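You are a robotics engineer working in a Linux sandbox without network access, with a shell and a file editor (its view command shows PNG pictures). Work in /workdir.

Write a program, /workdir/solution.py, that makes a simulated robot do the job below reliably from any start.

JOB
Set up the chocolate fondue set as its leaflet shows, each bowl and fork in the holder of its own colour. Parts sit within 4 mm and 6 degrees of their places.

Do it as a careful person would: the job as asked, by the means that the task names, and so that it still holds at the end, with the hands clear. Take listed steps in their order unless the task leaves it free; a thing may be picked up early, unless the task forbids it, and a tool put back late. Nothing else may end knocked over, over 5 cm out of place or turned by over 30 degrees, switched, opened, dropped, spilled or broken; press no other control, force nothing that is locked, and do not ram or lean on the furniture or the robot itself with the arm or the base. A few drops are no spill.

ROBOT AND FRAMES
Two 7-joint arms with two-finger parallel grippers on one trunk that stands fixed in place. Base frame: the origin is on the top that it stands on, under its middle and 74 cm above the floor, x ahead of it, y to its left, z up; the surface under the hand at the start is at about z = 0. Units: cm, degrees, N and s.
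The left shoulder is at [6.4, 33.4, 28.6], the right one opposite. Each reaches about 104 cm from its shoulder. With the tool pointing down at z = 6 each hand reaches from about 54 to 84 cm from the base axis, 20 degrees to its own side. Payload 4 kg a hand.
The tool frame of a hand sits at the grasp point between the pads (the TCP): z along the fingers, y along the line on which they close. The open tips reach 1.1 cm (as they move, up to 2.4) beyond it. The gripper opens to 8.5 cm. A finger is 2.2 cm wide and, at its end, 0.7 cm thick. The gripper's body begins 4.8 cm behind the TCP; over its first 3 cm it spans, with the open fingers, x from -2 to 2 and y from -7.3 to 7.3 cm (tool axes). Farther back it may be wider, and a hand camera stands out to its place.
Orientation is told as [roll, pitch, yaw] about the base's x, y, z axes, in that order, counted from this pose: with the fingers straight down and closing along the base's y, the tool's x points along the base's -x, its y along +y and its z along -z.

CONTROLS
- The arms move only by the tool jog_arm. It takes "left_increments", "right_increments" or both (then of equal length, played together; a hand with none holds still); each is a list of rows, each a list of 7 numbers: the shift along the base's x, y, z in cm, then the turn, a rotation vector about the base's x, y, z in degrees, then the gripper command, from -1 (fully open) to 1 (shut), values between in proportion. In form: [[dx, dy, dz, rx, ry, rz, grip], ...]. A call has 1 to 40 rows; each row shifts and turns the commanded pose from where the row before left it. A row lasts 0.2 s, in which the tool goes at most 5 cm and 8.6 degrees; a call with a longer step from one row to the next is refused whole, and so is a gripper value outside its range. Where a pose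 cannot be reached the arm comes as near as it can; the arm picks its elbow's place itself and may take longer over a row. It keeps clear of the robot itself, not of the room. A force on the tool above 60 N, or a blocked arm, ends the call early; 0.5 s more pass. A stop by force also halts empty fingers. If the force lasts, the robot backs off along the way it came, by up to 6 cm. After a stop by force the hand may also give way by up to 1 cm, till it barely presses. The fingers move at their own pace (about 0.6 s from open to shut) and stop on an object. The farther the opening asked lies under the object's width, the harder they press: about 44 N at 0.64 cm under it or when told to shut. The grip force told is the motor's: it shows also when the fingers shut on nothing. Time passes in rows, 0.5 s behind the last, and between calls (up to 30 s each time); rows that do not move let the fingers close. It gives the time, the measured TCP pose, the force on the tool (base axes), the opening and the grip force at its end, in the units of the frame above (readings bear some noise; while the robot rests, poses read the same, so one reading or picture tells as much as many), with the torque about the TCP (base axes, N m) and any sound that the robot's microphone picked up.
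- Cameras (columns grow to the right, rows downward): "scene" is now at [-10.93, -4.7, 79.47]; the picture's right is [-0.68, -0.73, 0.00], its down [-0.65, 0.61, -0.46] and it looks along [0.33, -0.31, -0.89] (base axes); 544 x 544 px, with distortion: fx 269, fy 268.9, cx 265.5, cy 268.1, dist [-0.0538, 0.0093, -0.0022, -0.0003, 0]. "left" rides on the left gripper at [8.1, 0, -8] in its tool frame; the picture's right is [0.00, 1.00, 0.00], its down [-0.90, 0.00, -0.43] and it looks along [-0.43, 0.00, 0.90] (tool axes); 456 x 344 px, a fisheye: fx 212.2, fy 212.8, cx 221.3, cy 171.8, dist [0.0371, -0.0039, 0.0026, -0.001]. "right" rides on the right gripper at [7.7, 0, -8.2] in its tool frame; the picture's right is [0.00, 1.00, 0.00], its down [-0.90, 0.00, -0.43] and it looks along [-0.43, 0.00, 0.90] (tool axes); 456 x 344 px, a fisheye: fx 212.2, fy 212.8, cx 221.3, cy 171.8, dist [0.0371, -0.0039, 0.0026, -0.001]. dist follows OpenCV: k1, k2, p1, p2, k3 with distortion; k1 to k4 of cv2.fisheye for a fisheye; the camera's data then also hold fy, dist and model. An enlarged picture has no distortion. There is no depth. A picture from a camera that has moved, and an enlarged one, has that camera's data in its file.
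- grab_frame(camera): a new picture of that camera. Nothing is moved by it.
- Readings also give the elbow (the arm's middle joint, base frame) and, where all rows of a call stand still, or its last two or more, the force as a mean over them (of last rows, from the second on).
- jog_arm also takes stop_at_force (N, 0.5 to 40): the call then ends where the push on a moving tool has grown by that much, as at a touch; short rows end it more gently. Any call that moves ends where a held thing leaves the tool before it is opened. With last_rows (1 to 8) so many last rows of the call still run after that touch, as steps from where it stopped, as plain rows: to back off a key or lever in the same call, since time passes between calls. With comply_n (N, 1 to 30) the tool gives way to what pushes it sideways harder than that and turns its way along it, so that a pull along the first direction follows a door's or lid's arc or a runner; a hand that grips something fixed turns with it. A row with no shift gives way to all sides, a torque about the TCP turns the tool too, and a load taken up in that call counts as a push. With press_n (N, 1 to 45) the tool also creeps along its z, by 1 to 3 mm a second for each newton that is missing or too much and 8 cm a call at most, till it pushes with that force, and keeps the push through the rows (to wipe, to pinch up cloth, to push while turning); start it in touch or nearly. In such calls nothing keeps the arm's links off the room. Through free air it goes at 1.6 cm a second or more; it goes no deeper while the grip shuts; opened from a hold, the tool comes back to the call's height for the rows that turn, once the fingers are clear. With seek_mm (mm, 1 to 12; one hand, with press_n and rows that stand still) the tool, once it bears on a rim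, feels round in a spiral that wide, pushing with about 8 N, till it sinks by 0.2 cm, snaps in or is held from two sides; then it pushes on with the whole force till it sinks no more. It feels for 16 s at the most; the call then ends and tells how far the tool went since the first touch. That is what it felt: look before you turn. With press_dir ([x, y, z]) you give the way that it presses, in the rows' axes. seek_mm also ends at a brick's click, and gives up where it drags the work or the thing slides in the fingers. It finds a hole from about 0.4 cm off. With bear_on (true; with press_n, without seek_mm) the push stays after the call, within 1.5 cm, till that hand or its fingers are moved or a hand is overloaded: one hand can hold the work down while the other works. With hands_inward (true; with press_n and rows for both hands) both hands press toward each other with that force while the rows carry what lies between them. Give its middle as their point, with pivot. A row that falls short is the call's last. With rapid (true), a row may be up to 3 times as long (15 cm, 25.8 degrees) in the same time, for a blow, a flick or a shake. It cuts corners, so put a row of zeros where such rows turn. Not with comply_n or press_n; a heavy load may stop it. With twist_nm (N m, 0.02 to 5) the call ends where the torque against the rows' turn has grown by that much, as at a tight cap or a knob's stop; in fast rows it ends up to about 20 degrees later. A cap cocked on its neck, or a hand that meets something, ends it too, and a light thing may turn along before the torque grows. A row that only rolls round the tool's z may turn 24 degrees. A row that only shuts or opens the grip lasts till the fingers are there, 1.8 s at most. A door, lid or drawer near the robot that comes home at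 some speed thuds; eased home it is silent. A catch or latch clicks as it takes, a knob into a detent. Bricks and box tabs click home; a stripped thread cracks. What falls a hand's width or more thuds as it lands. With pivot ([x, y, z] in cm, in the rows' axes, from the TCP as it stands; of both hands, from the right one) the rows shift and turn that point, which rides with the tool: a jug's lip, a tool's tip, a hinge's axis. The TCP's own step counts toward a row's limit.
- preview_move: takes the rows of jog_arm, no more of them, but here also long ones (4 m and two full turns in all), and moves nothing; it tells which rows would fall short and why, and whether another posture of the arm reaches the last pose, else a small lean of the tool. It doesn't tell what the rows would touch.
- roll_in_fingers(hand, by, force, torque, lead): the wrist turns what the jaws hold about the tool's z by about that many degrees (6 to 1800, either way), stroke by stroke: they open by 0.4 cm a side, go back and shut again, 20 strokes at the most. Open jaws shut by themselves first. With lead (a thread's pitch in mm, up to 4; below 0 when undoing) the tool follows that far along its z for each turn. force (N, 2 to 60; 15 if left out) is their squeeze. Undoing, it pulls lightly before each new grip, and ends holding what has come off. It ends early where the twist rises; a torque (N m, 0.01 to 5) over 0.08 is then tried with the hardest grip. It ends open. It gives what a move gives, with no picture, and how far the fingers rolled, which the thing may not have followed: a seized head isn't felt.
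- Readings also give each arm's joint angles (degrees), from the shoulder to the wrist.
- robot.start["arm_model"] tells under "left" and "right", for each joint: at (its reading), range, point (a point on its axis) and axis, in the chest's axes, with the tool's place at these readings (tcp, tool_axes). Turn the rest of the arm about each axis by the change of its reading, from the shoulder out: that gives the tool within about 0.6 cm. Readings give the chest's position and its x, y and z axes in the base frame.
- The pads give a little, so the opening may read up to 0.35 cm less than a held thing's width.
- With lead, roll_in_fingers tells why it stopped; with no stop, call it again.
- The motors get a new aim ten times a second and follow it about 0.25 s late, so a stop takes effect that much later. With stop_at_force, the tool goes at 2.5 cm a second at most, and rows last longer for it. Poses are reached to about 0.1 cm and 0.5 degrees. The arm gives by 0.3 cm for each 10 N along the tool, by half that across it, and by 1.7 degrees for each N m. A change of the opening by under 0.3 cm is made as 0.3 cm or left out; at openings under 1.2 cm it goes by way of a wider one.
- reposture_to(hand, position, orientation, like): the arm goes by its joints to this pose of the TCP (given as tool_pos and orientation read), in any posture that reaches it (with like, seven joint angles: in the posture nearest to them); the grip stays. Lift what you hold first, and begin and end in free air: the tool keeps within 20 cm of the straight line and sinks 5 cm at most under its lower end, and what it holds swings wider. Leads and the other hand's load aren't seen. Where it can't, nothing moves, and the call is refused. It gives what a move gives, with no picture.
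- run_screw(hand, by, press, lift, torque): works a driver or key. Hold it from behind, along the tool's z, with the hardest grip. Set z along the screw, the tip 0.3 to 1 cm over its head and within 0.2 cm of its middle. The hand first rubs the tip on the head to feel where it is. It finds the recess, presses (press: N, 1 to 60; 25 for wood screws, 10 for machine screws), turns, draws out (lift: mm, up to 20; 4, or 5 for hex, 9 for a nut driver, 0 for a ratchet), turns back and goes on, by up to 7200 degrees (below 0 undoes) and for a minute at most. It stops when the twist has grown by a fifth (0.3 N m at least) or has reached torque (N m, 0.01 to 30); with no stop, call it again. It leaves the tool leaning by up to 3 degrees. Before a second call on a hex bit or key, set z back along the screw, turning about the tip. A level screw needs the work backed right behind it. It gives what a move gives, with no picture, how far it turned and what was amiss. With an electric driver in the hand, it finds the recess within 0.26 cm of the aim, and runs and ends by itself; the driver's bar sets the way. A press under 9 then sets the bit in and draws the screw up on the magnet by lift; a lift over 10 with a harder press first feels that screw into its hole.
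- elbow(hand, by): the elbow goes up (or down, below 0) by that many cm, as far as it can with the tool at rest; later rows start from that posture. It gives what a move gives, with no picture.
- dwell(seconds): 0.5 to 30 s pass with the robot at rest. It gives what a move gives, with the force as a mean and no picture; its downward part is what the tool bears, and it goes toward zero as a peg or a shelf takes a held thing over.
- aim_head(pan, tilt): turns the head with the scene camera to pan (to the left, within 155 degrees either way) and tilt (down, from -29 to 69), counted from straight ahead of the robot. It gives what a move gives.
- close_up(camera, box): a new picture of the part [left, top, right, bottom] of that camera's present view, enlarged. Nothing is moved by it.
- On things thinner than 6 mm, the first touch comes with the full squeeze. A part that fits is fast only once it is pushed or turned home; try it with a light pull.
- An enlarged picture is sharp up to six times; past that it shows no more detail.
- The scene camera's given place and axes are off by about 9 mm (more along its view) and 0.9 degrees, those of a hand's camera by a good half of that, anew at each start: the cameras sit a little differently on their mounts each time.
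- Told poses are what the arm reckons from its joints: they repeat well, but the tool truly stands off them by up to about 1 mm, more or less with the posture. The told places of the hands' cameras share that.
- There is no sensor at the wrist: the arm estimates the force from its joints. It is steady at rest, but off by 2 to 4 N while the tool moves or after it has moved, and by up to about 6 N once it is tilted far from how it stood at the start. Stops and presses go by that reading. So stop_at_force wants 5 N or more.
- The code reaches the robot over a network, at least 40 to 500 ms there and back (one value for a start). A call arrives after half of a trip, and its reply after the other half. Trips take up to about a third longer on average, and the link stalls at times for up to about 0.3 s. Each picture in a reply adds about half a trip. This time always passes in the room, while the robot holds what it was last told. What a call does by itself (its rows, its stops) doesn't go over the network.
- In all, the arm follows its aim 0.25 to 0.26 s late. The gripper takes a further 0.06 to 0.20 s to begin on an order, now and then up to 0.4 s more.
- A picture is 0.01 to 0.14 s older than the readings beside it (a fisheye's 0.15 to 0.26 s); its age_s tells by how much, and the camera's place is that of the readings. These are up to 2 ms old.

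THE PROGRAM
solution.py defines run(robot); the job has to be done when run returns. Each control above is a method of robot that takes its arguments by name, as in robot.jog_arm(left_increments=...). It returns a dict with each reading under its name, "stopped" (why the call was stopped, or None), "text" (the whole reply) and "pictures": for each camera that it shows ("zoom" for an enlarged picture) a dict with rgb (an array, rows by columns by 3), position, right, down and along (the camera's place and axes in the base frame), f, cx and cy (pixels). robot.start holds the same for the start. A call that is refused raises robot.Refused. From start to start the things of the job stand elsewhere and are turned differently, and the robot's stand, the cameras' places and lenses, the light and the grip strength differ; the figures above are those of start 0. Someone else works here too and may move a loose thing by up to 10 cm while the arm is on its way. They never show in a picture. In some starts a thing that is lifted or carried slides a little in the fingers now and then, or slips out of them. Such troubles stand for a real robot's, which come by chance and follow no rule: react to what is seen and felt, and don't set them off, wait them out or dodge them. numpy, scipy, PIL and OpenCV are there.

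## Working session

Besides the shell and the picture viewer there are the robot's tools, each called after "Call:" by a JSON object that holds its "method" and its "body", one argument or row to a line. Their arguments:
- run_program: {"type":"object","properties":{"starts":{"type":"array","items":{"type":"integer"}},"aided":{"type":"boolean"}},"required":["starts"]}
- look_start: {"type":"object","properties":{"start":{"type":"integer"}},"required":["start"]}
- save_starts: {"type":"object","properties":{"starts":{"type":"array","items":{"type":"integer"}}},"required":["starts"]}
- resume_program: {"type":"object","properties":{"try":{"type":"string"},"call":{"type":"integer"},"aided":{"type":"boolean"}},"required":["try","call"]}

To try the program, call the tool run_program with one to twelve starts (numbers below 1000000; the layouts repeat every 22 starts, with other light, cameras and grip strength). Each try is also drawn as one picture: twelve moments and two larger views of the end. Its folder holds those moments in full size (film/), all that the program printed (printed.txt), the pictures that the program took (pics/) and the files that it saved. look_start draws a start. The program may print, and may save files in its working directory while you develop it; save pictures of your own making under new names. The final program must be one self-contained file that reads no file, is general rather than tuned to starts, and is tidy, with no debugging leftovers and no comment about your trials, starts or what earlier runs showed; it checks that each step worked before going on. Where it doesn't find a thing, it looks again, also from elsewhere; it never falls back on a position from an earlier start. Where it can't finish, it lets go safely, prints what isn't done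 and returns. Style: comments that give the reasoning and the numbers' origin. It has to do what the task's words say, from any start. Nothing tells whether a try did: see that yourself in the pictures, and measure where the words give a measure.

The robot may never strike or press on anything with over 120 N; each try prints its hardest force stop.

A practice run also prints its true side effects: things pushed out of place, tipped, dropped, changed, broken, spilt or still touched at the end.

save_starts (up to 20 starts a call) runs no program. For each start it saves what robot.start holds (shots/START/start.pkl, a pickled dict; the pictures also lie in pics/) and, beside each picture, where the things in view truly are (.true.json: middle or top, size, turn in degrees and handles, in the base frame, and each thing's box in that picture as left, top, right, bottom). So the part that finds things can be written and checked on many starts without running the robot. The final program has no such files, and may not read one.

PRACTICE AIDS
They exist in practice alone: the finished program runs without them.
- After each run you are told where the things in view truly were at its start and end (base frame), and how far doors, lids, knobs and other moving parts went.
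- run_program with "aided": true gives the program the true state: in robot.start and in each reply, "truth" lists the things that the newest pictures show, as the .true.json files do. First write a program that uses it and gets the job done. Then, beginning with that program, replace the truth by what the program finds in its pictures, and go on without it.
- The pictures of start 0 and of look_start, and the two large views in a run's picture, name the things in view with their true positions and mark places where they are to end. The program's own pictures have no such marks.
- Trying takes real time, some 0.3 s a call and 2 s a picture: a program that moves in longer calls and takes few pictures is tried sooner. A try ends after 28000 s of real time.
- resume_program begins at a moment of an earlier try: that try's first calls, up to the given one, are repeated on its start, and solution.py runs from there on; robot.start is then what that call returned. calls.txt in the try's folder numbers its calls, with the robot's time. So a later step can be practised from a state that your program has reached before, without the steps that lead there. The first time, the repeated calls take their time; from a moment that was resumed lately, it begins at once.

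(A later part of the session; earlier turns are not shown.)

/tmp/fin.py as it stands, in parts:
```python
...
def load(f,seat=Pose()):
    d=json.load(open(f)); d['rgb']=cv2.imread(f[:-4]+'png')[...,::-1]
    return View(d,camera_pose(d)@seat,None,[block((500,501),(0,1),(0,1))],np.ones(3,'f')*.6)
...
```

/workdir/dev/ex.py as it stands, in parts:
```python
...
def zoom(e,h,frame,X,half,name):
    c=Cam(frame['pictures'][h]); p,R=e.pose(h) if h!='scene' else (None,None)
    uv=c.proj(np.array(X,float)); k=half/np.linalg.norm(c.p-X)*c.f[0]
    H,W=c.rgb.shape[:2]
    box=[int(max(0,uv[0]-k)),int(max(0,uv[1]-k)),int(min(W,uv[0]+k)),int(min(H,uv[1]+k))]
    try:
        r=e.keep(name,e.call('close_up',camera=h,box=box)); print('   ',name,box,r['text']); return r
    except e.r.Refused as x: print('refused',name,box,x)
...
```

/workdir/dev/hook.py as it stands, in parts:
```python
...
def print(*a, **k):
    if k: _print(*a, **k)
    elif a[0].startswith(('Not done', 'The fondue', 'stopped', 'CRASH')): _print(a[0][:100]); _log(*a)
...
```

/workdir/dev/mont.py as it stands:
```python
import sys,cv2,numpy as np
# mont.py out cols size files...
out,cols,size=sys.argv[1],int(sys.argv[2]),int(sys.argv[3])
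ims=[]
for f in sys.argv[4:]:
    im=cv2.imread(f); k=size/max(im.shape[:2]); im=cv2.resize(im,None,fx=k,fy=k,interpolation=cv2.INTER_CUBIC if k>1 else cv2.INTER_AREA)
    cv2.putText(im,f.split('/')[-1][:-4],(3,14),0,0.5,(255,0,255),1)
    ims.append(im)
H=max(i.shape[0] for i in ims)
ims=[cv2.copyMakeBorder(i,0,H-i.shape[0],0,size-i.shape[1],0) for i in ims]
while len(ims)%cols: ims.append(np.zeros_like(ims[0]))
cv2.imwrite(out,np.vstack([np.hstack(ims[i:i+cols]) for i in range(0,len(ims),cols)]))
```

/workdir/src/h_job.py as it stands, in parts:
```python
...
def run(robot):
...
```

Call:
{"method": "run_program", "body": {
  "starts": [88,89,93,96]
}}

```text
start 88: the program ran to its end; ended at 693 s after 408 calls; force stops 0; side effects: none; picture: runs/039_start88/film.png
truly, at the start (base frame, cm): fondue board middle [23.8, -40.6, 3.8], turned 93.0 degrees; burner cup middle [4.6, -45.6, 1.1], turned 67.0 degrees; tea light middle [41.7, -47.3, 0.8], turned 64.0 degrees; stand leg middle [19.3, -21.0, 4.6], turned 90.0 degrees; stand leg middle [19.3, -16.0, 4.6], turned 90.0 degrees; stand leg middle [19.3, -11.0, 4.6], turned 90.0 degrees; pot ring middle [22.8, -72.9, 0.9], turned 89.0 degrees; fondue pot middle [8.5, -65.2, 3.3], turned -16.0 degrees; fondue pot lid middle [37.9, -62.5, 1.8], turned -76.0 degrees; green dip bowl middle [35.2, -7.9, 1.6], turned 144.0 degrees; green fondue fork middle [14.6, -18.3, 8.5], turned 90.0 degrees; yellow dip bowl middle [42.2, -36.5, 1.6], turned -42.0 degrees; yellow fondue fork middle [14.6, -13.7, 8.5], turned 90.0 degrees; red dip bowl middle [39.3, -17.7, 1.6], turned 55.0 degrees; red fondue fork middle [14.5, -9.1, 8.5], turned 90.0 degrees; blue dip bowl middle [1.6, -14.4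, 1.6], turned 84.0 degrees
truly, at the end (base frame, cm): fondue board middle [23.8, -40.6, 3.8], turned 93.0 degrees; tea light middle [23.8, -40.6, 3.8], turned 58.0 degrees; stand leg middle [26.2, -36.0, 5.4], turned 73.0 degrees; stand leg middle [18.6, -40.9, 5.4], turned 53.0 degrees; stand leg middle [26.7, -45.0, 5.4], turned 44.0 degrees; pot ring middle [23.9, -40.7, 8.8], turned 93.0 degrees; fondue pot middle [26.3, -40.5, 12.4], turned 93.0 degrees; fondue pot lid middle [23.9, -40.7, 16.9], turned -58.0 degrees; green dip bowl middle [30.9, -30.8, 3.2], turned 121.0 degrees; green fondue fork middle [25.4, -29.6, 9.4], turned 46.0 degrees; yellow dip bowl middle [15.9, -31.5, 3.2], turned -30.0 degrees; yellow fondue fork middle [21.6, -29.8, 9.4], turned 44.0 degrees; red dip bowl middle [31.9, -49.8, 3.2], turned 2.0 degrees; red fondue fork middle [26.3, -52.0, 9.4], turned -7.0 degrees; blue dip bowl middle [16.8, -50.6, 3.2], turned -140.0 degrees; blue fondue fork middle [22.3, -52.2, 9.4], turned -36.0 degrees
The fondue set is set up.

start 89: the program ran to its end; ended at 770 s after 419 calls; force stops 0; side effects: none; picture: runs/039_start89/film.png
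truly, at the start (base frame, cm): fondue board middle [25.7, -42.1, 3.8], turned 89.0 degrees; burner cup middle [4.6, -44.0, 1.1], turned 25.0 degrees; tea light middle [41.3, -55.8, 0.8], turned -71.0 degrees; stand leg middle [23.4, -16.6, 4.6], turned 81.0 degrees; stand leg middle [24.2, -11.7, 4.6], turned 81.0 degrees; stand leg middle [25.0, -6.8, 4.6], turned 81.0 degrees; pot ring middle [22.5, -71.7, 0.9], turned 84.0 degrees; fondue pot middle [7.1, -65.3, 3.3], turned 0.0 degrees; fondue pot lid middle [38.6, -67.6, 1.8], turned -30.0 degrees; green dip bowl middle [33.6, -6.9, 1.6], turned 4.0 degrees; green fondue fork middle [19.2, -13.2, 8.5], turned 81.0 degrees; yellow dip bowl middle [39.8, -15.0, 1.6], turned -14.0 degrees; yellow fondue fork middle [19.9, -8.7, 8.5], turned 81.0 degrees; red dip bowl middle [8.8, -12.9, 1.6], turned -46.0 degrees; red fondue fork middle [20.6, -4.1, 8.5], turned 81.0 degrees; blue dip bowl middle [43.8, -37.7, 1.6], turned 32.0 degrees
truly, at the end (base frame, cm): fondue board middle [25.7, -42.1, 3.8], turned 89.0 degrees; burner cup middle [25.6, -42.0, 2.7], turned 115.0 degrees; tea light middle [25.6, -42.0, 3.8], turned -71.0 degrees; stand leg middle [28.4, -37.6, 5.4], turned 69.0 degrees; stand leg middle [20.5, -42.0, 5.4], turned 58.0 degrees; stand leg middle [28.2, -46.6, 5.4], turned 39.0 degrees; pot ring middle [25.7, -42.1, 8.8], turned 89.0 degrees; fondue pot middle [28.3, -42.2, 12.4], turned 88.0 degrees; fondue pot lid middle [25.8, -42.2, 16.9], turned -10.0 degrees; green dip bowl middle [33.5, -32.7, 3.2], turned -24.0 degrees; green fondue fork middle [27.9, -31.2, 9.4], turned 17.0 degrees; yellow dip bowl middle [18.4, -32.4, 3.2], turned -16.0 degrees; yellow fondue fork middle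 [24.2, -31.1, 9.4], turned 29.0 degrees; red dip bowl middle [33.1, -51.7, 3.2], turned -153.0 degrees; red fondue fork middle [27.3, -53.7, 9.4], turned -1.0 degrees; blue dip bowl middle [18.0, -51.4, 3.2], turned -12.0 degrees
burner cup: it is not where it was
The fondue set is set up.

start 93: the program ran to its end; ended at 3 s after 1 calls; force stops 0; side effects: none; picture: runs/039_start93/film.png
truly, at the start (base frame, cm): fondue board middle [25.0, -31.5, 3.8], turned 90.0 degrees; burner cup middle [32.3, -50.2, 1.1], turned 88.0 degrees; tea light middle [23.5, -48.9, 0.8], turned 117.0 degrees; stand leg middle [17.0, -7.8, 4.6], turned 85.0 degrees; stand leg middle [17.5, -2.8, 4.6], turned 85.0 degrees; stand leg middle [17.9, 2.2, 4.6], turned 85.0 degrees; pot ring middle [20.9, -61.4, 0.9], turned 90.0 degrees; fondue pot middle [7.1, -55.1, 3.3], turned -3.0 degrees; fondue pot lid middle [39.4, -65.4, 1.8], turned 169.0 degrees; green dip bowl middle [6.7, -23.6, 1.6], turned 107.0 degrees; green fondue fork middle [12.5, -4.6, 8.5], turned 85.0 degrees; yellow dip bowl middle [41.0, -24.4, 1.6], turned -18.0 degrees; yellow fondue fork middle [13.0, 0.0, 8.5], turned 85.0 degrees; red dip bowl middle [33.2, -9.3, 1.6], turned -83.0 degrees; red fondue fork middle [13.4, 4.5, 8.5], turned 85.0 degrees; blue dip bowl middle [29.4, 1.5, 1.6], turned -136.0 degrees
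truly, at the end (base frame, cm): fondue board middle [25.0, -31.5, 3.8], turned 90.0 degrees; burner cup middle [32.3, -50.2, 1.1], turned 88.0 degrees; tea light middle [23.5, -48.9, 0.8], turned 117.0 degrees; stand leg middle [17.0, -7.8, 4.6], turned 85.0 degrees; stand leg middle [17.5, -2.8, 4.6], turned 85.0 degrees; stand leg middle [17.9, 2.2, 4.6], turned 85.0 degrees; pot ring middle [20.9, -61.4, 0.9], turned 90.0 degrees; fondue pot middle [7.1, -55.1, 3.3], turned -3.0 degrees; fondue pot lid middle [39.4, -65.4, 1.8], turned 169.0 degrees; green dip bowl middle [6.7, -23.6, 1.6], turned 107.0 degrees; green fondue fork middle [12.5, -4.6, 8.5], turned 85.0 degrees; yellow dip bowl middle [41.0, -24.4, 1.6], turned -18.0 degrees; yellow fondue fork middle [13.0, 0.0, 8.5], turned 85.0 degrees; red dip bowl middle [33.2, -9.3, 1.6], turned -83.0 degrees; red fondue fork middle [13.4, 4.5, 8.5], turned 85.0 degrees; blue dip bowl middle [29.4, 1.5, 1.6], turned -136.0 degrees
survey: the arm does not come over the table
survey: the arm does not come over the table
survey: the arm does not come over the table
Not done: burner cup, tea light, leg 1, leg 2, leg 3, pot ring, blue bowl, red bowl, yellow bowl, green bowl, pot, lid, blue fork, red fork, yellow fork, green fork

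start 96: the program ran to its end; ended at 643 s after 387 calls; force stops 0; side effects: none; picture: runs/039_start96/film.png
truly, at the start (base frame, cm): fondue board middle [24.3, -31.2, 3.8], turned 88.0 degrees; burner cup middle [26.1, -49.8, 1.1], turned -44.0 degrees; tea light middle [41.9, -37.6, 0.8], turned 63.0 degrees; stand leg middle [16.9, -10.6, 4.6], turned 84.0 degrees; stand leg middle [17.5, -5.6, 4.6], turned 84.0 degrees; stand leg middle [18.0, -0.6, 4.6], turned 84.0 degrees; pot ring middle [21.0, -62.5, 0.9], turned 86.0 degrees; fondue pot middle [7.3, -55.6, 3.3], turned 1.0 degrees; fondue pot lid middle [37.9, -55.4, 1.8], turned 11.0 degrees; green dip bowl middle [37.7, 5.4, 1.6], turned -134.0 degrees; green fondue fork middle [12.5, -7.4, 8.5], turned 84.0 degrees; yellow dip bowl middle [37.0, -3.5, 1.6], turned -163.0 degrees; yellow fondue fork middle [13.0, -2.8, 8.5], turned 84.0 degrees; red dip bowl middle [41.6, -15.0, 1.6], turned -72.0 degrees; red fondue fork middle [13.5, 1.8, 8.5], turned 84.0 degrees; blue dip bowl middle [28.1, 3.8, 1.6], turned 13.0 degrees
truly, at the end (base frame, cm): fondue board middle [24.3, -31.2, 3.8], turned 88.0 degrees; burner cup middle [24.3, -31.1, 2.7], turned 3.0 degrees; tea light middle [24.4, -31.1, 3.8], turned 79.0 degrees; stand leg middle [27.0, -26.7, 5.4], turned 98.0 degrees; stand leg middle [19.1, -31.0, 5.4], turned 98.0 degrees; stand leg middle [26.8, -35.7, 5.4], turned 59.0 degrees; pot ring middle [24.3, -31.2, 8.8], turned -152.0 degrees; fondue pot middle [26.8, -31.1, 12.4], turned 87.0 degrees; fondue pot lid middle [24.3, -31.1, 16.9], turned 53.0 degrees; green dip bowl middle [32.1, -21.9, 3.2], turned -70.0 degrees; green fondue fork middle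 [26.7, -20.3, 9.4], turned 38.0 degrees; yellow dip bowl middle [17.1, -21.4, 3.2], turned -176.0 degrees; yellow fondue fork middle [23.0, -20.1, 9.4], turned 49.0 degrees; red dip bowl middle [31.5, -40.9, 3.2], turned -119.0 degrees; red fondue fork middle [25.7, -42.7, 9.4], turned -11.0 degrees; blue dip bowl middle [16.4, -40.5, 3.2], turned -43.0 degrees
The fondue set is set up.
```

```bash
cd /workdir; cat > /tmp/ev.py <<'EOF'
import glob,json,sys,subprocess,numpy as np
files=[]
for d in sorted(glob.glob('/workdir/runs/03[89]_*')):
    if 'not where' not in open(d+'/printed.txt').read(): continue
    fs=sorted(glob.glob(d+'/pics/*zoom.json')); J=[json.load(open(f)) for f in fs]
    wide=[abs(j['f']-J[0]['f'])<0.03*J[0]['f'] for j in J]
    for i in range(9,len(fs)-5):
        if all(wide[i:i+3]) and not wide[i+3] and not all(wide[i+1:i+4]):
            k=max(n for n in range(i) if not wide[n])
            print(d[-7:],fs[k][-13:-10],J[k]['position'],'->',fs[i+3][-13:-10],J[i+3]['position'])
            files+=[fs[k][:-4]+'png',fs[i+3][:-4]+'png']
subprocess.run(['python3','dev/mont.py','/tmp/a.png','6','260']+files)
EOF
python3 /tmp/ev.py
```

```text
start75 047 [1.82, -54.84, 5.3] -> 068 [1.63, -58.84, 15.08]
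start77 238 [38.44, -16.1, 10.57] -> 255 [40.67, -27.14, 17.73]
start77 325 [42.53, -79.37, 12.76] -> 343 [43.29, -71.72, 19.67]
start79 042 [4.59, -61.82, 8.93] -> 062 [13.36, -60.14, 16.0]
start80 175 [37.71, -72.68, 10.2] -> 193 [29.28, -81.14, 17.15]
start81 317 [42.96, -79.01, 12.72] -> 335 [45.18, -75.92, 19.63]
start86 050 [0.84, -57.1, 7.29] -> 072 [3.26, -64.79, 16.72]
start89 051 [1.15, -55.2, 5.34] -> 072 [2.32, -62.66, 16.66]
```

View /tmp/a.png

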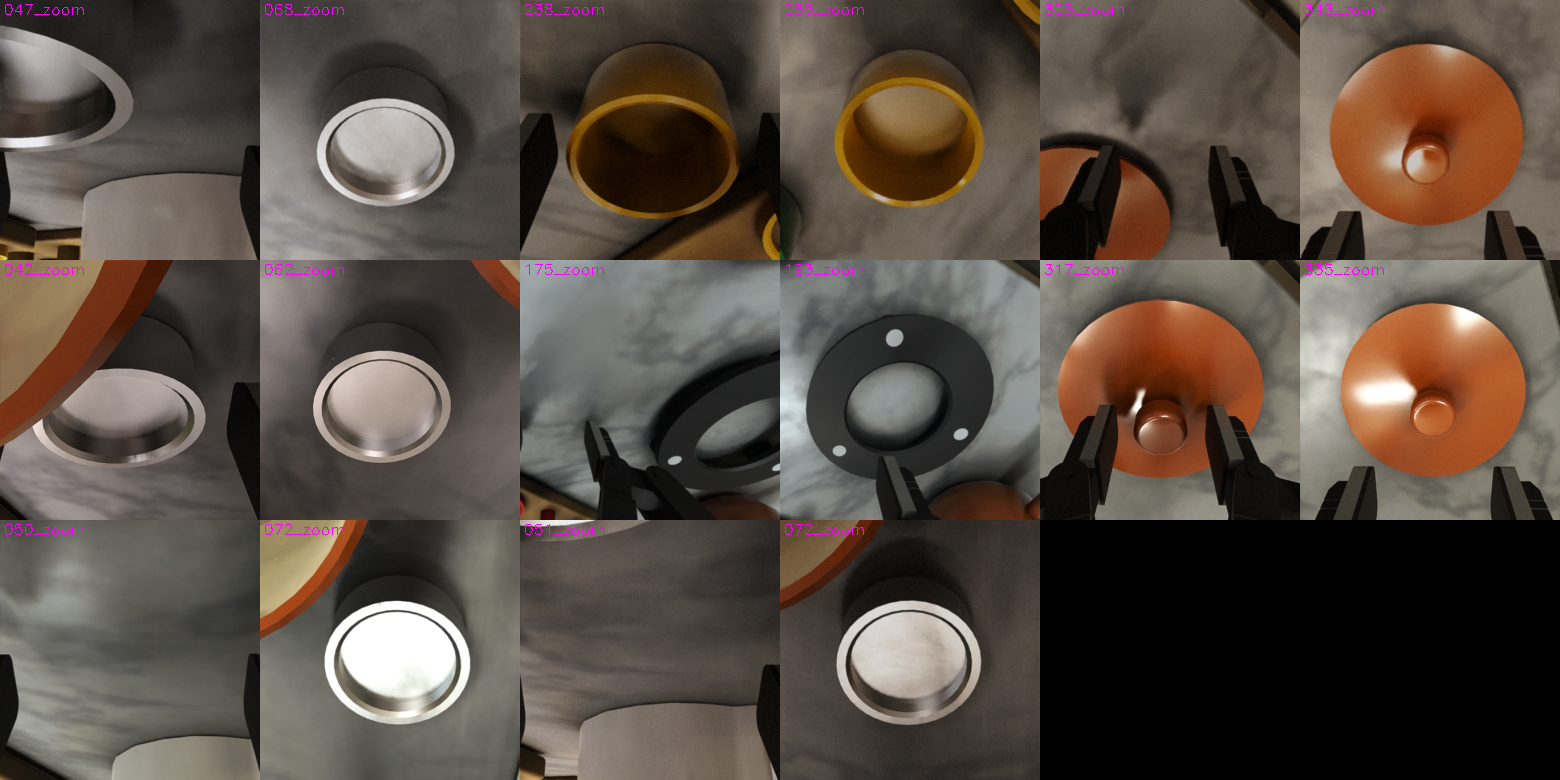

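```bash
cd /workdir; cat runs/039_start93/printed.txt; cat runs/039_start93/calls.txt; cat src/e_arm.py
```

```text
survey: the arm does not come over the table
survey: the arm does not come over the table
survey: the arm does not come over the table
Not done: burner cup, tea light, leg 1, leg 2, leg 3, pot ring, blue bowl, red bowl, yellow bowl, green bowl, pot, lid, blue fork, red fork, yellow fork, green fork
1 3.0 s jog_arm
class Setback(Exception):
    """A step did not work out; the part is looked for and the step is tried again."""


class Arm:
    """The right arm with its gripper and camera. It reaches the whole set alone."""

    def __init__(self, robot):
        start = robot.start
        self.robot, self.readings, self.lens = robot, start, start['pictures']['right']
        self.aim, self.opening = tool_pose(start), FULL_OPENING
        joints = np.array(start['arm_model']['right']['point'])
        self.shoulder = np.r_[joints[0, :2], joints[1, 2]] + start['chest position']
        self.fixed = fixed_solids(self.shoulder)
        self.told_mounts = [self.aim.inverse() @ camera_pose(self.lens)]
        self.seat, self.white = Pose(), None    # the camera's offset from its told place; the table's colour

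    # ---- reach

    def posture(self, tool):
        """Elbow and wrist with the elbow up, and the wrist's distance, bend and roll."""
        wrist = tool.p - HAND_LENGTH * tool.axis
        out = wrist - self.shoulder
        far = np.linalg.norm(out)
        along = (UPPER_ARM ** 2 - FOREARM ** 2 + far ** 2) / (2 * far)
        rise = np.sqrt(max(UPPER_ARM ** 2 - along ** 2, 0))
        elbow = self.shoulder + along * unit(out) + rise * unit(UP - out * out[2] / far ** 2)
        hinge = np.cross(tool.axis, wrist - elbow) @ tool.R
        roll = np.degrees(np.arctan2(-hinge[0], hinge[1]))
        return elbow, wrist, far, angle_between(wrist - elbow, tool.axis), roll

    def strain(self, tool):
        """0 for an easy pose, 1 or more at the limits.

        The elbow folds to a wrist distance of 24.3 cm and stretches to 73; the wrist bends by 117
        degrees, is singular when straight, and rolls by 175, of which the elbow's swivel takes 30.
        The elbow would meet the wall behind the table at x = -17, and it may swivel 6 cm that way.
        """
        elbow, wrist, far, bend, roll = self.posture(tool)
        return max((29 - far) / 3.5, (far - 65) / 6, (22 - bend) / 12, (bend - 100) / 10, (abs(roll) - 110) / 35,
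                   (20 - np.linalg.norm((wrist - self.shoulder)[:2])) / 6, (-5 - elbow[0]) / 4, 0)

    def body(self, tool, opening, load=np.zeros((0, 3))):
        """Points on the hand, on its load and round the forearm."""
        elbow, wrist = self.posture(tool)[:2]
        forearm = Pose(wrist, swing(UP, elbow - wrist)) @ FOREARM_POINTS
        return np.vstack([tool @ hand_points(opening), tool @ load, forearm])

    def polar(self, tool):
        """A pose as (radius, azimuth, height, yaw) round the arm's column, and its lean.

        The yaw counts from the camera being outside, where the last joint is in mid range.
        """
        out = tool.p - self.shoulder
        facing = heading(tool.R[:, 1]) - 90
        place = np.array([np.hypot(*out[:2]), heading(out), tool.p[2], wrap(facing - heading(out) - 180)])
        return place, turn(z=-facing) @ tool.R

    def from_polar(self, place, lean):
        radius, azimuth, height, yaw = place
        return Pose(turn(z=azimuth) @ (radius, 0, height) + self.shoulder * (1, 1, 0),
                    turn(z=azimuth + yaw + 180) @ lean)

    def arch(self, end, height, bulge, upright):
        """A way that rises to a height, swings round the column that much farther out, and sinks."""
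        (a, lean_a), (b, lean_b) = self.polar(self.aim), self.polar(end)
        roll = self.readings['right_joint angles'][6]
        a[3] = roll + wrap(a[3] - roll)
        tops = [(np.array([v[0] + bulge, v[1], max(height, v[2]), v[3]]), FINGERS_DOWN if upright else lean)
                for v, lean in ((a, lean_a), (b, lean_b))]
        corners = [(a, lean_a), *tops, (b, lean_b)]
        path = [self.aim]
        for (u, lean_u), (v, lean_v) in zip(corners, corners[1:]):
            lean = turn_vector(lean_v @ lean_u.T)
            dr, da, dz, dyaw = v - u
            length = np.linalg.norm([dr, np.radians(da) * max(u[0], v[0]), dz])
            count = int(np.ceil(max(length / 2.5, abs(da + dyaw) / 8, np.linalg.norm(lean) / 5) - 1e-6))
            path += [self.from_polar(u + s * (v - u), turn(*s * lean) @ lean_u)
                     for s in np.arange(1, count + 1) / max(count, 1)]
        return path

    def route(self, end, solids, opening, load=np.zeros((0, 3))):
        """The lowest and shortest arch to a pose that keeps 2 cm from everything, or what it can."""
        def room(path):
            return gaps(np.vstack([self.body(tool, opening, load) for tool in path]), solids, 2.0)

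        allowed = max(1, self.strain(self.aim), self.strain(end)) + 0.05
        # Loose things may have been moved meanwhile, so the empty hand passes over the tallest, the
        # pot. A load is carried low and 7 cm inside the table's edge, where a fall does least harm.
        floor = max(min(self.aim.p[2], end.p[2]), 0 if len(load) else 10)
        farthest = max(40, self.aim.p[0] + 1, end.p[0] + 1) if len(load) else np.inf
        arches = grid(np.arange(0, 45 - floor, 2.0), np.arange(-12, 25, 4.0), (0, 10))
        arches = arches[np.argsort(np.abs(arches) @ (2, 1, 1), kind='stable')]
        at_ends = room([self.aim, end])
        for margin in (2.0, 1.0, 0.5):
            for rise, bulge, upright in arches:
                path = self.arch(end, floor + rise, bulge, upright)
                if (all(tool.p[0] <= farthest and self.strain(tool) <= allowed for tool in path)
                        and (room(path) >= np.minimum(margin, at_ends) - 0.3).all()):
                    return path
        raise Setback('there is no free way')

    # ---- moving

    def jog(self, rows, **options):
        """Run rows of shift and turn; False if they ended early."""
        grip = 1 - 2 * self.opening / FULL_OPENING
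        for first in range(0, len(rows), 40):
            self.readings = self.robot.jog_arm(
                right_increments=[[*map(float, row), grip] for row in rows[first:first + 40]], **options)
            if self.readings['stopped'] or 'out of reach' in self.readings['text']:
                self.aim = self.tool
                return False
        return True

    @property
    def tool(self):
        return tool_pose(self.readings)

    def follow(self, path, pace=3.5, **options):
        """Run along poses at up to pace cm a row, easing in and out; False if it ended early."""
        path = [self.aim, *path]
        efforts = [max(np.linalg.norm(b.p - a.p) / pace, np.linalg.norm(turn_vector(b.R @ a.R.T)) / (2 * pace))
                   for a, b in zip(path, path[1:])]
        marks = np.cumsum([0, *efforts]) + 1e-9 * np.arange(len(path))
        ease = max(1.0, pace)    # rows to full speed, which makes 25 cm/s2
        speeds = np.ones(1)
        while speeds.sum() < marks[-1]:
            steps = np.arange(1, len(speeds) + 2)
            speeds = np.minimum(1, np.minimum(steps, steps[::-1]) / ease)
        rows, last = [], self.aim
        for at in np.interp(np.cumsum(speeds) / speeds.sum() * marks[-1], marks, np.arange(len(path))):
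            i = min(int(at), len(path) - 2)
            pose = between(path[i], path[i + 1], at - i)
            rows.append(np.r_[pose.p - last.p, turn_vector(pose.R @ last.R.T)])
            last = pose
        self.aim = path[-1]
        return self.jog(rows, **options)

    def move(self, *path, pace=2.0):
        if not self.follow(path, pace):
            raise Setback(self.readings['stopped'] or 'the arm fell short')

    def traverse(self, path, pace):
        """Follow a route in legs, raising the elbow after each, since it sags sideways in a swing.

        The legs are short beside the column, where a sagging elbow would meet the wall.
        """
        swung = abs(self.polar(path[-1])[0][1] - self.polar(path[0])[0][1])
        most = 70 if path[-1].p[0] > self.shoulder[0] else 15
        for leg in np.array_split(path, min(len(path), 1 + swung // most)):
            self.move(*leg, pace=pace)
            for _ in range(5):    # 0.8 cm under its top, the elbow has swivelled by 15 to 20 degrees
                if self.posture(self.aim)[0][2] - self.readings['right_elbow'][2] > 0.8:
                    self.readings = self.robot.elbow(hand='right', by=20)

    @property
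    def is_wound(self):
        """While the upper arm is upright, its two turning joints can creep round against each other."""
        return abs(self.readings['right_joint angles'][2]) > 90

    def unwind(self):
        """Turn both back. With the upper arm about upright, this hardly moves the hand."""
        _, azimuth, _, yaw = self.polar(self.aim)[0]
        with suppress(self.robot.Refused):    # the arm then goes on as it is
            self.readings = self.robot.reposture_to(
                hand='right', position=self.readings['right_tool_pos'], orientation=self.readings['right_orientation'],
                like=[float(azimuth), 7, 0, 82, 0, 92, float(yaw)])    # the plain posture on the high arc
        self.aim = self.tool

    def touch(self, *path, pace):
        """Go along poses till something is touched; False if it was.

        The force reading errs by up to 4 N either way in motion, so 7 N is the lightest touch that tells.
        """
        return self.follow(path, pace, stop_at_force=7)

    def feel(self, *path, pace):
        """Like touch, downward, but a stop counts only if it comes again, which a false alarm does not."""
        stop = np.inf
        while not self.touch(*path, pace=pace):
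            last, stop = stop, self.tool.p[2]
            if last - stop < 0.4 or stop - path[-1].p[2] < 0.5:
                return False
            path = [pose for pose in path if pose.p[2] < stop]
        return True

    def wipe(self, shift):
        """Draw the fingertips along while they press down with 8 N, and lift them off."""
        self.follow([self.aim.shifted(shift)], 0.4, press_n=8, press_dir=[0, 0, -1])
        self.set_opening(self.opening + 0.6)
        self.move(self.aim.shifted(3 * UP))
        self.aim = self.tool    # pressing has shifted the commanded pose

    def set_opening(self, opening):
        self.opening = float(np.clip(opening, 0, FULL_OPENING))
        self.jog([np.zeros(6)])

    @property
    def width(self):
        return self.readings['right_grip_width']

    # ---- looking

    @property
    def told_mount(self):
        """The camera's told place on the tool; single readings scatter by 0.1 degrees."""
        mean = Rotation.from_matrix([mount.R for mount in self.told_mounts]).mean()
        return Pose(np.mean([mount.p for mount in self.told_mounts], 0), mean.as_matrix())

    def box_round(self, points):
        """The square of the fisheye picture that holds the points."""
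        local = (self.aim @ self.told_mount @ self.seat).inverse() @ points
        angle = np.arctan2(np.hypot(local[:, 0], local[:, 1]), local[:, 2])
        bent = angle * np.polyval([*self.lens['dist'][::-1], 1], angle ** 2)
        pixels = unit(local[:, :2]) * bent[:, None] * self.lens['f'] + (self.lens['cx'], self.lens['cy'])
        size = np.array(self.lens['rgb'].shape[1::-1])
        size[1] = min(size[1], 280)    # lower down there is only the hand
        low, high = np.clip(pixels.min(0), 0, size), np.clip(pixels.max(0), 0, size)
        half = np.clip((high - low).max() / 2, 40, 140)    # sharp to six times, undistorted to 90 degrees
        middle = np.clip((low + high) / 2, half, size - half)
        return [int(v) for v in (*middle - half, *middle + half)]

    def look(self, *regions):
        """A view of each set of points; None stands for the wide view past the fingers."""
        # The arm creeps on after a move, and a picture is 0.25 s older than its told pose.
        self.readings = self.robot.dwell(seconds=0.8)
        views = []
        for points in regions:
            box = [int(self.lens['cx']) - 140, 0, int(self.lens['cx']) + 140, 250]
            reply = self.robot.close_up(camera='right', box=box if points is None else self.box_round(points))
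            picture = reply['pictures']['zoom']
            told = camera_pose(picture)
            self.told_mounts.append(self.tool.inverse() @ told)
            tool = told @ self.told_mount.inverse()
            screens = [tool @ solid.grown(0.2) for solid in finger_solids(self.width)] + self.fixed
            views.append(View(picture, told @ self.seat, tool, screens, self.white))
        return views


def park_left_arm(robot):
    """Swing the left arm about its own column till it points straight ahead, out of the way."""
    start = robot.start
    axis = np.array(start['arm_model']['left']['point'][0]) + start['chest position']
    out = (np.array(start['left_tool_pos']) - axis) * (1, 1, 0)
    count = int(abs(heading(out)) / 3.5) + 1    # 3.5 degrees keep a row under 5 cm at full reach
    step = -heading(out) / count
    places = [turn(z=i * step) @ out for i in range(count + 1)]
    robot.jog_arm(left_increments=[[*map(float, b - a), 0, 0, float(step), -1] for a, b in zip(places, places[1:])])
```

Call:
{"method": "save_starts", "body": {
  "starts": [93]
}}

```text
shots/93: start.pkl, pics/000_scene.true.json, pics/000_right.true.json, pics/000_left.true.json
```

```bash
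cd /workdir; grep -n "def " src/h_job.py src/g_scene.py; cat dev/lib.py; ls shots | tr '\n' ' '; grep -n "does not come over" -B45 -A25 src/*.py
```

```text
src/h_job.py:18:    def goal(self, part):
src/h_job.py:23:    def ease_of(self, tool, opening, solids, way=UP):
src/h_job.py:28:    def hidden_share(self, part, pose, tool):
src/h_job.py:33:    def best_placing(self, part, held, width):
src/h_job.py:43:    def can_pass(self, part, pose, way, far, room=0):
src/h_job.py:49:    def ways_out(self, part, pose):
src/h_job.py:58:    def best_grip(self, part, pose):
src/h_job.py:84:    def best_drag(self, part):
src/h_job.py:103:    def holding(self):
src/h_job.py:106:    def come_before(self, part, grip):
src/h_job.py:117:    def drag_out(self, part):
src/h_job.py:127:    def take(self, part):
src/h_job.py:165:    def errors(self, part):
src/h_job.py:172:    def check_seat(self, part):
src/h_job.py:184:    def aligned(self, part, tool):
src/h_job.py:191:    def sight(self, part):
src/h_job.py:202:    def hover(self, part, height):
src/h_job.py:217:    def has_sunk_in(self, part):
src/h_job.py:224:    def let_go(self, wider=1.0):
src/h_job.py:229:    def put(self, part):
src/h_job.py:251:    def free_places(self, part):
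src/h_job.py:261:    def regrips(self, part, rest):
src/h_job.py:272:    def best_resting(self, part, slant):
src/h_job.py:293:    def set_aside(self, part):
src/h_job.py:309:    def free_hand(self, part):
src/h_job.py:325:    def find_again(self, part, may_stand):
src/h_job.py:338:    def settle(self, part, lost=False):
src/h_job.py:354:    def inspect(self):
src/h_job.py:365:    def work(self):
src/h_job.py:380:def run(robot):
src/g_scene.py:12:    def __init__(self, robot):
src/g_scene.py:22:    def solids(self, *but):
src/g_scene.py:25:    def obstacles(self, *but):
src/g_scene.py:30:    def awkwardness(self, tools, opening, solids):
src/g_scene.py:39:    def travel(self, end):
src/g_scene.py:52:    def view_from(self, tool, region):
src/g_scene.py:59:    def views_of(self, target, distance, yaws, region=None):
src/g_scene.py:80:    def sweep(self, azimuths, radius, height):
src/g_scene.py:87:    def room_at(self, places, *but):
src/g_scene.py:94:    def riders(self, thing):
src/g_scene.py:99:    def set_pose(self, thing, pose):
src/g_scene.py:104:    def find_standing(self, thing, views, area=WORK_AREA):
src/g_scene.py:118:    def close_views(self, part):
src/g_scene.py:121:    def lay_flat(self, part, views):
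src/g_scene.py:130:    def shows(self, part, views, play, proof):
src/g_scene.py:134:    def shows_in_holder(self, part, pose, views):
src/g_scene.py:138:    def shows_on_holder(self, part, pose, views):
src/g_scene.py:143:    def find_fallen(self, part, views, area):
src/g_scene.py:173:    def look_for(self, thing, find, near=None):
src/g_scene.py:186:    def balance_white(self, views):
src/g_scene.py:195:    def calibrate(self, views):
src/g_scene.py:205:    def survey(self):
src/g_scene.py:234:    def measure(self, thing, views, play):
src/g_scene.py:243:    def measure_board(self, views):
src/g_scene.py:247:    def measure_load(self, views):
"dev: load the sources as one namespace"
import glob,types,sys,pickle,json,time
sol=types.ModuleType('sol')
exec(compile(''.join(open(f).read() for f in sorted(glob.glob('/workdir/src/[a-z]_*.py'))),'sol','exec'),sol.__dict__)
globals().update({k:v for k,v in sol.__dict__.items() if not k.startswith('__')})
np.set_printoptions(precision=2,suppress=True,linewidth=170)
def overlay(view,items,size=456,gamma=0.8,others=()):
    k=size/view.size[0]
    im=cv2.resize((255*view.rgb[...,::-1]**gamma).astype(np.uint8),(size,size),interpolation=cv2.INTER_CUBIC)
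    for it in items:
        shape,pose=it[:2]; col=it[2] if len(it)>2 else (255,0,255)
        P,_=view.outline(shape,pose,others)
        for u in view.project(pose@P): cv2.circle(im,tuple(int(v) for v in np.round(((u+.5)*k-.5)*16)),11,col,-1,cv2.LINE_AA,4)
    return im
def mosaic(ims,cols,out='/tmp/a.png'):
    ims=list(ims)
    while len(ims)%cols: ims.append(ims[0]*0)
    cv2.imwrite(out,np.vstack([np.hstack(ims[i:i+cols]) for i in range(0,len(ims),cols)]))
def truth_pose(t):
    n=t['name']; c=np.array(t['centre'],float); yaw=t['yaw']
    p=np.r_[c[:2],t['foot_top_z'][0]]
    if n=='fondue pot': return Pose(p,turn(z=yaw-90))@Pose((-2.35,0,0))
    return Pose(p,turn(z=yaw-90))
0 1 10 11 12 13 14 15 16 17 18 19 2 3 4 5 6 7 8 9 93 src/g_scene.py-164-        # It may have fallen into or onto a holder of its own colour, where that search overlooks it.
src/g_scene.py-165-        seat = self.board.pose @ part.seat
src/g_scene.py-166-        other = (self.shows_in_holder, self.rack.pose @ part.home) if part.home else (self.shows_on_holder, seat)
src/g_scene.py-167-        for shows, pose in (self.shows_in_holder, seat), other:
src/g_scene.py-168-            if shows(part, pose, views) and shows(part, pose, self.close_views(part)):
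src/g_scene.py-169-                return True
src/g_scene.py-170-        part.pose = None
src/g_scene.py-171-        return False
src/g_scene.py-172-
src/g_scene.py-173-    def look_for(self, thing, find, near=None):
src/g_scene.py-174-        """Look round the place where a thing last was, then over the whole table, till find succeeds."""
src/g_scene.py-175-        views = []
src/g_scene.py-176-        if near is not None:
src/g_scene.py-177-            views = self.views_of(near * (1, 1, 0), 34, (-70, 0, 70))
src/g_scene.py-178-            if find(thing, views, [np.clip((at - 20, at + 20), *ends) for at, ends in zip(near, WORK_AREA)]):
src/g_scene.py-179-                return
src/g_scene.py-180-        for arc in ARCS[::-1]:
src/g_scene.py-181-            views += self.sweep(*arc)
src/g_scene.py-182-            if find(thing, views, WORK_AREA):
src/g_scene.py-183-                return
src/g_scene.py-184-        raise Setback(f'the {thing.name} was not found')
src/g_scene.py-185-
src/g_scene.py-186-    def balance_white(self, views):
src/g_scene.py-187-        """The table top is the greyest third of what lies at its height."""
src/g_scene.py-188-        table = grid(np.arange(5, 45, 2.0), np.arange(-75, 0, 2.0), [0])
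src/g_scene.py-189-        colours = np.vstack([view.sample(view.rgb, view.project(table))[view.shows(table)] for view in views])
src/g_scene.py-190-        greyness = colours.min(1) / (colours.max(1) + 0.1)
src/g_scene.py-191-        self.arm.white = np.median(colours[greyness > np.percentile(greyness, 67)], 0)
src/g_scene.py-192-        for view in views:
src/g_scene.py-193-            view.white = self.arm.white
src/g_scene.py-194-
src/g_scene.py-195-    def calibrate(self, views):
src/g_scene.py-196-        """Fit the camera's true seat to the board, seen with the hand turned different ways."""
src/g_scene.py-197-        views += self.views_of(self.board.pose @ (BOARD_TOP * UP), 36, (70, 0, -70), self.board.bounds(1.5))
src/g_scene.py-198-        told = views[0].camera
src/g_scene.py-199-        self.board.pose, share = fit(BOARD, self.board.pose, views, [], UPRIGHT,
src/g_scene.py-200-                                     reaches=(14, 10, 7, 5, 3, 2), seat_spread=(0.7,) * 6)
src/g_scene.py-201-        if share < 0.4:
src/g_scene.py-202-            raise Setback('the pictures do not agree on the board')
src/g_scene.py-203-        self.arm.seat = self.arm.seat @ told.inverse() @ views[0].camera
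src/g_scene.py-204-
src/g_scene.py-205-    def survey(self):
src/g_scene.py-206-        """Find the whole set before anything is touched."""
src/g_scene.py-207-        views = self.sweep(*ARCS[0])
src/g_scene.py-208-        if not views:
src/g_scene.py:209:            raise Setback('the arm does not come over the table')
src/g_scene.py-210-        self.balance_white(views)
src/g_scene.py-211-        if not self.find_standing(self.board, views):
src/g_scene.py-212-            self.look_for(self.board, self.find_standing)
src/g_scene.py-213-        self.calibrate(views)
src/g_scene.py-214-        # The leaflet stands behind the arm's column; it matters only as an obstacle.
src/g_scene.py-215-        behind, steps = Pose((-2, -40, 0)), grid(span(6, 0.6), span(30, 0.6), [0], [0], [0], [0])
src/g_scene.py-216-        (_, step), = edge_matches(LEAFLET, behind, steps, behind, views, [], 0.8)
src/g_scene.py-217-        pose, share = fit(LEAFLET, behind.nudged(step, behind), views, [], UPRIGHT, reaches=(6, 4, 2.5))
src/g_scene.py-218-        self.leaflet.pose = pose if share > 0.5 else None
src/g_scene.py-219-        # Large things first, as they hide small ones; a tea light can pass for the cup, but not the reverse.
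src/g_scene.py-220-        for thing in [self.rack] + [part for part in self.parts[::-1] if not part.slot]:
src/g_scene.py-221-            if not self.find_standing(thing, views):
src/g_scene.py-222-                self.look_for(thing, self.find_standing)
src/g_scene.py-223-        # The table ends right of the set. Left of it, where it stops being bare, stand other people's
src/g_scene.py-224-        # things, up to 14 cm high.
src/g_scene.py-225-        ys = np.vstack([thing.bounds() for thing in (self.board, self.rack, *self.parts)])[:, 1]
src/g_scene.py-226-        left = ys.max() + 2.5
src/g_scene.py-227-        while left < WORK_AREA[1][1] and is_bare(grid(np.arange(8, 45), [left + 1], [0]), views):
src/g_scene.py-228-            left += 0.5
src/g_scene.py-229-        self.unknown = block((8, 50), (left, 60), (0, 14))
src/g_scene.py-230-        self.inner_table = block((5, 43), (ys.min() + 1, left - 2.5), (-1, 20))
src/g_scene.py-231-
src/g_scene.py-232-    # ---- measuring
src/g_scene.py-233-
src/g_scene.py-234-    def measure(self, thing, views, play):
--
src/h_job.py-170-        return np.hypot(*(off @ (part.depth * UP))[:2]), off.p[2], angle_between(off.axis, UP), twist
src/h_job.py-171-
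src/h_job.py-172-    def check_seat(self, part):
src/h_job.py-173-        """Note whether the part, as last measured, sits within the 4 mm and 6 degrees."""
src/h_job.py-174-        sideways, up, tilt, twist = self.errors(part)
src/h_job.py-175-        # A part that is perched on its holder has one side raised by the holder's depth, 0.5 cm or more.
src/h_job.py-176-        raised = abs(up) + part.radius * np.sin(np.radians(tilt))
src/h_job.py-177-        # A tube keeps its fork 0.29 cm aside at the mouth, more surely than a picture tells. There
src/h_job.py-178-        # the lean decides: at 3.6 degrees the fork's middle, 1.75 cm higher, is 4 mm off.
src/h_job.py-179-        most_sideways, most_turn = (0.5, 3.6) if part.is_fork else (0.4, 6)
src/h_job.py-180-        seated = sideways < most_sideways and raised < 0.4 and max(tilt, twist) < most_turn
src/h_job.py-181-        part.rest = self.board.pose.inverse() @ part.pose if seated else None
src/h_job.py-182-        return seated
src/h_job.py-183-
src/h_job.py-184-    def aligned(self, part, tool):
src/h_job.py-185-        """The tool pose nearest to the given one that holds the part at its goal."""
src/h_job.py-186-        goal, now = self.goal(part), tool @ self.held
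src/h_job.py-187-        angle = heading(goal.R.T @ swing(now.axis, goal.axis) @ now.R[:, 0])
src/h_job.py-188-        step = part.shape.symmetry
src/h_job.py-189-        return goal @ spun(step * round(angle / step) if step else angle) @ self.held.inverse()
src/h_job.py-190-
src/h_job.py-191-    def sight(self, part):
src/h_job.py-192-        """Measure the held part and the board from one place, so that the camera's errors cancel.
src/h_job.py-193-
src/h_job.py-194-        Returns the tool's pose, or None if the board is not where it was.
src/h_job.py-195-        """
src/h_job.py-196-        part.pose = self.arm.aim @ self.held
src/h_job.py-197-        views = self.arm.look(part.bounds(1.5), None)
src/h_job.py-198-        if not self.holding or self.measure_load(views[:1]) < SEEN:
src/h_job.py-199-            raise Setback('it is not seen in the fingers')
src/h_job.py-200-        return views[0].tool if self.measure_board(views) > SEEN else None
src/h_job.py-201-
src/h_job.py-202-    def hover(self, part, height):
src/h_job.py-203-        """Bring the part that high over its goal; returns the tool pose that would seat it."""
src/h_job.py-204-        for _ in range(4):
src/h_job.py-205-            cost, tool = self.best_placing(part, self.held, self.grip.width)
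src/h_job.py-206-            if cost == np.inf:
src/h_job.py-207-                raise Setback('it cannot be set in as it is held')
src/h_job.py-208-            self.travel(tool.shifted(height * UP))
src/h_job.py-209-            tool = self.sight(part)
src/h_job.py-210-            sideways, _, tilt, _ = self.errors(part)
src/h_job.py-211-            if not tool:
src/h_job.py-212-                self.look_for(self.board, self.find_standing, self.board.middle)
src/h_job.py-213-            elif sideways < 0.6 and tilt < 3:
src/h_job.py-214-                return self.aligned(part, tool)
src/h_job.py:215:        raise Setback('it does not come over its holder')
src/h_job.py-216-
src/h_job.py-217-    def has_sunk_in(self, part):
src/h_job.py-218-        part.pose = self.arm.tool @ self.held
src/h_job.py-219-        if self.errors(part)[1] > 0.25:    # on a rim it stops 0.5 cm or more higher
src/h_job.py-220-            return False
src/h_job.py-221-        # A rod can also glance off and sink beside its holder, 1 cm or more from the middle.
src/h_job.py-222-        return not part.is_rod or self.sight(part) and self.errors(part)[0] < 0.6
src/h_job.py-223-
src/h_job.py-224-    def let_go(self, wider=1.0):
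src/h_job.py-225-        self.arm.set_opening(self.arm.width + wider)
src/h_job.py-226-        self.load = None
src/h_job.py-227-        self.arm.move(self.arm.aim.shifted(STAND_OFF * UP), pace=1.5)
src/h_job.py-228-
src/h_job.py-229-    def put(self, part):
src/h_job.py-230-        arm, height = self.arm, part.depth + 3.5
src/h_job.py-231-        for offer in OFFERS:
src/h_job.py-232-            tool = self.hover(part, height)
src/h_job.py-233-            tool = tool.shifted(level(tool) @ (*offer, 0))
src/h_job.py-234-            arm.move(tool.shifted(height * UP), tool.shifted((part.depth + 1.0) * UP), pace=1.0)
src/h_job.py-235-            leaned = tool @ self.held @ part.lean @ self.held.inverse()
src/h_job.py-236-            arm.touch(tool.shifted(part.depth / 2 * UP), leaned.shifted(-0.2 * UP), pace=0.25)
src/h_job.py-237-            if self.has_sunk_in(part):
src/h_job.py-238-                break
src/h_job.py-239-            arm.move(tool.shifted(height * UP), pace=1.0)
src/h_job.py-240-        else:
```

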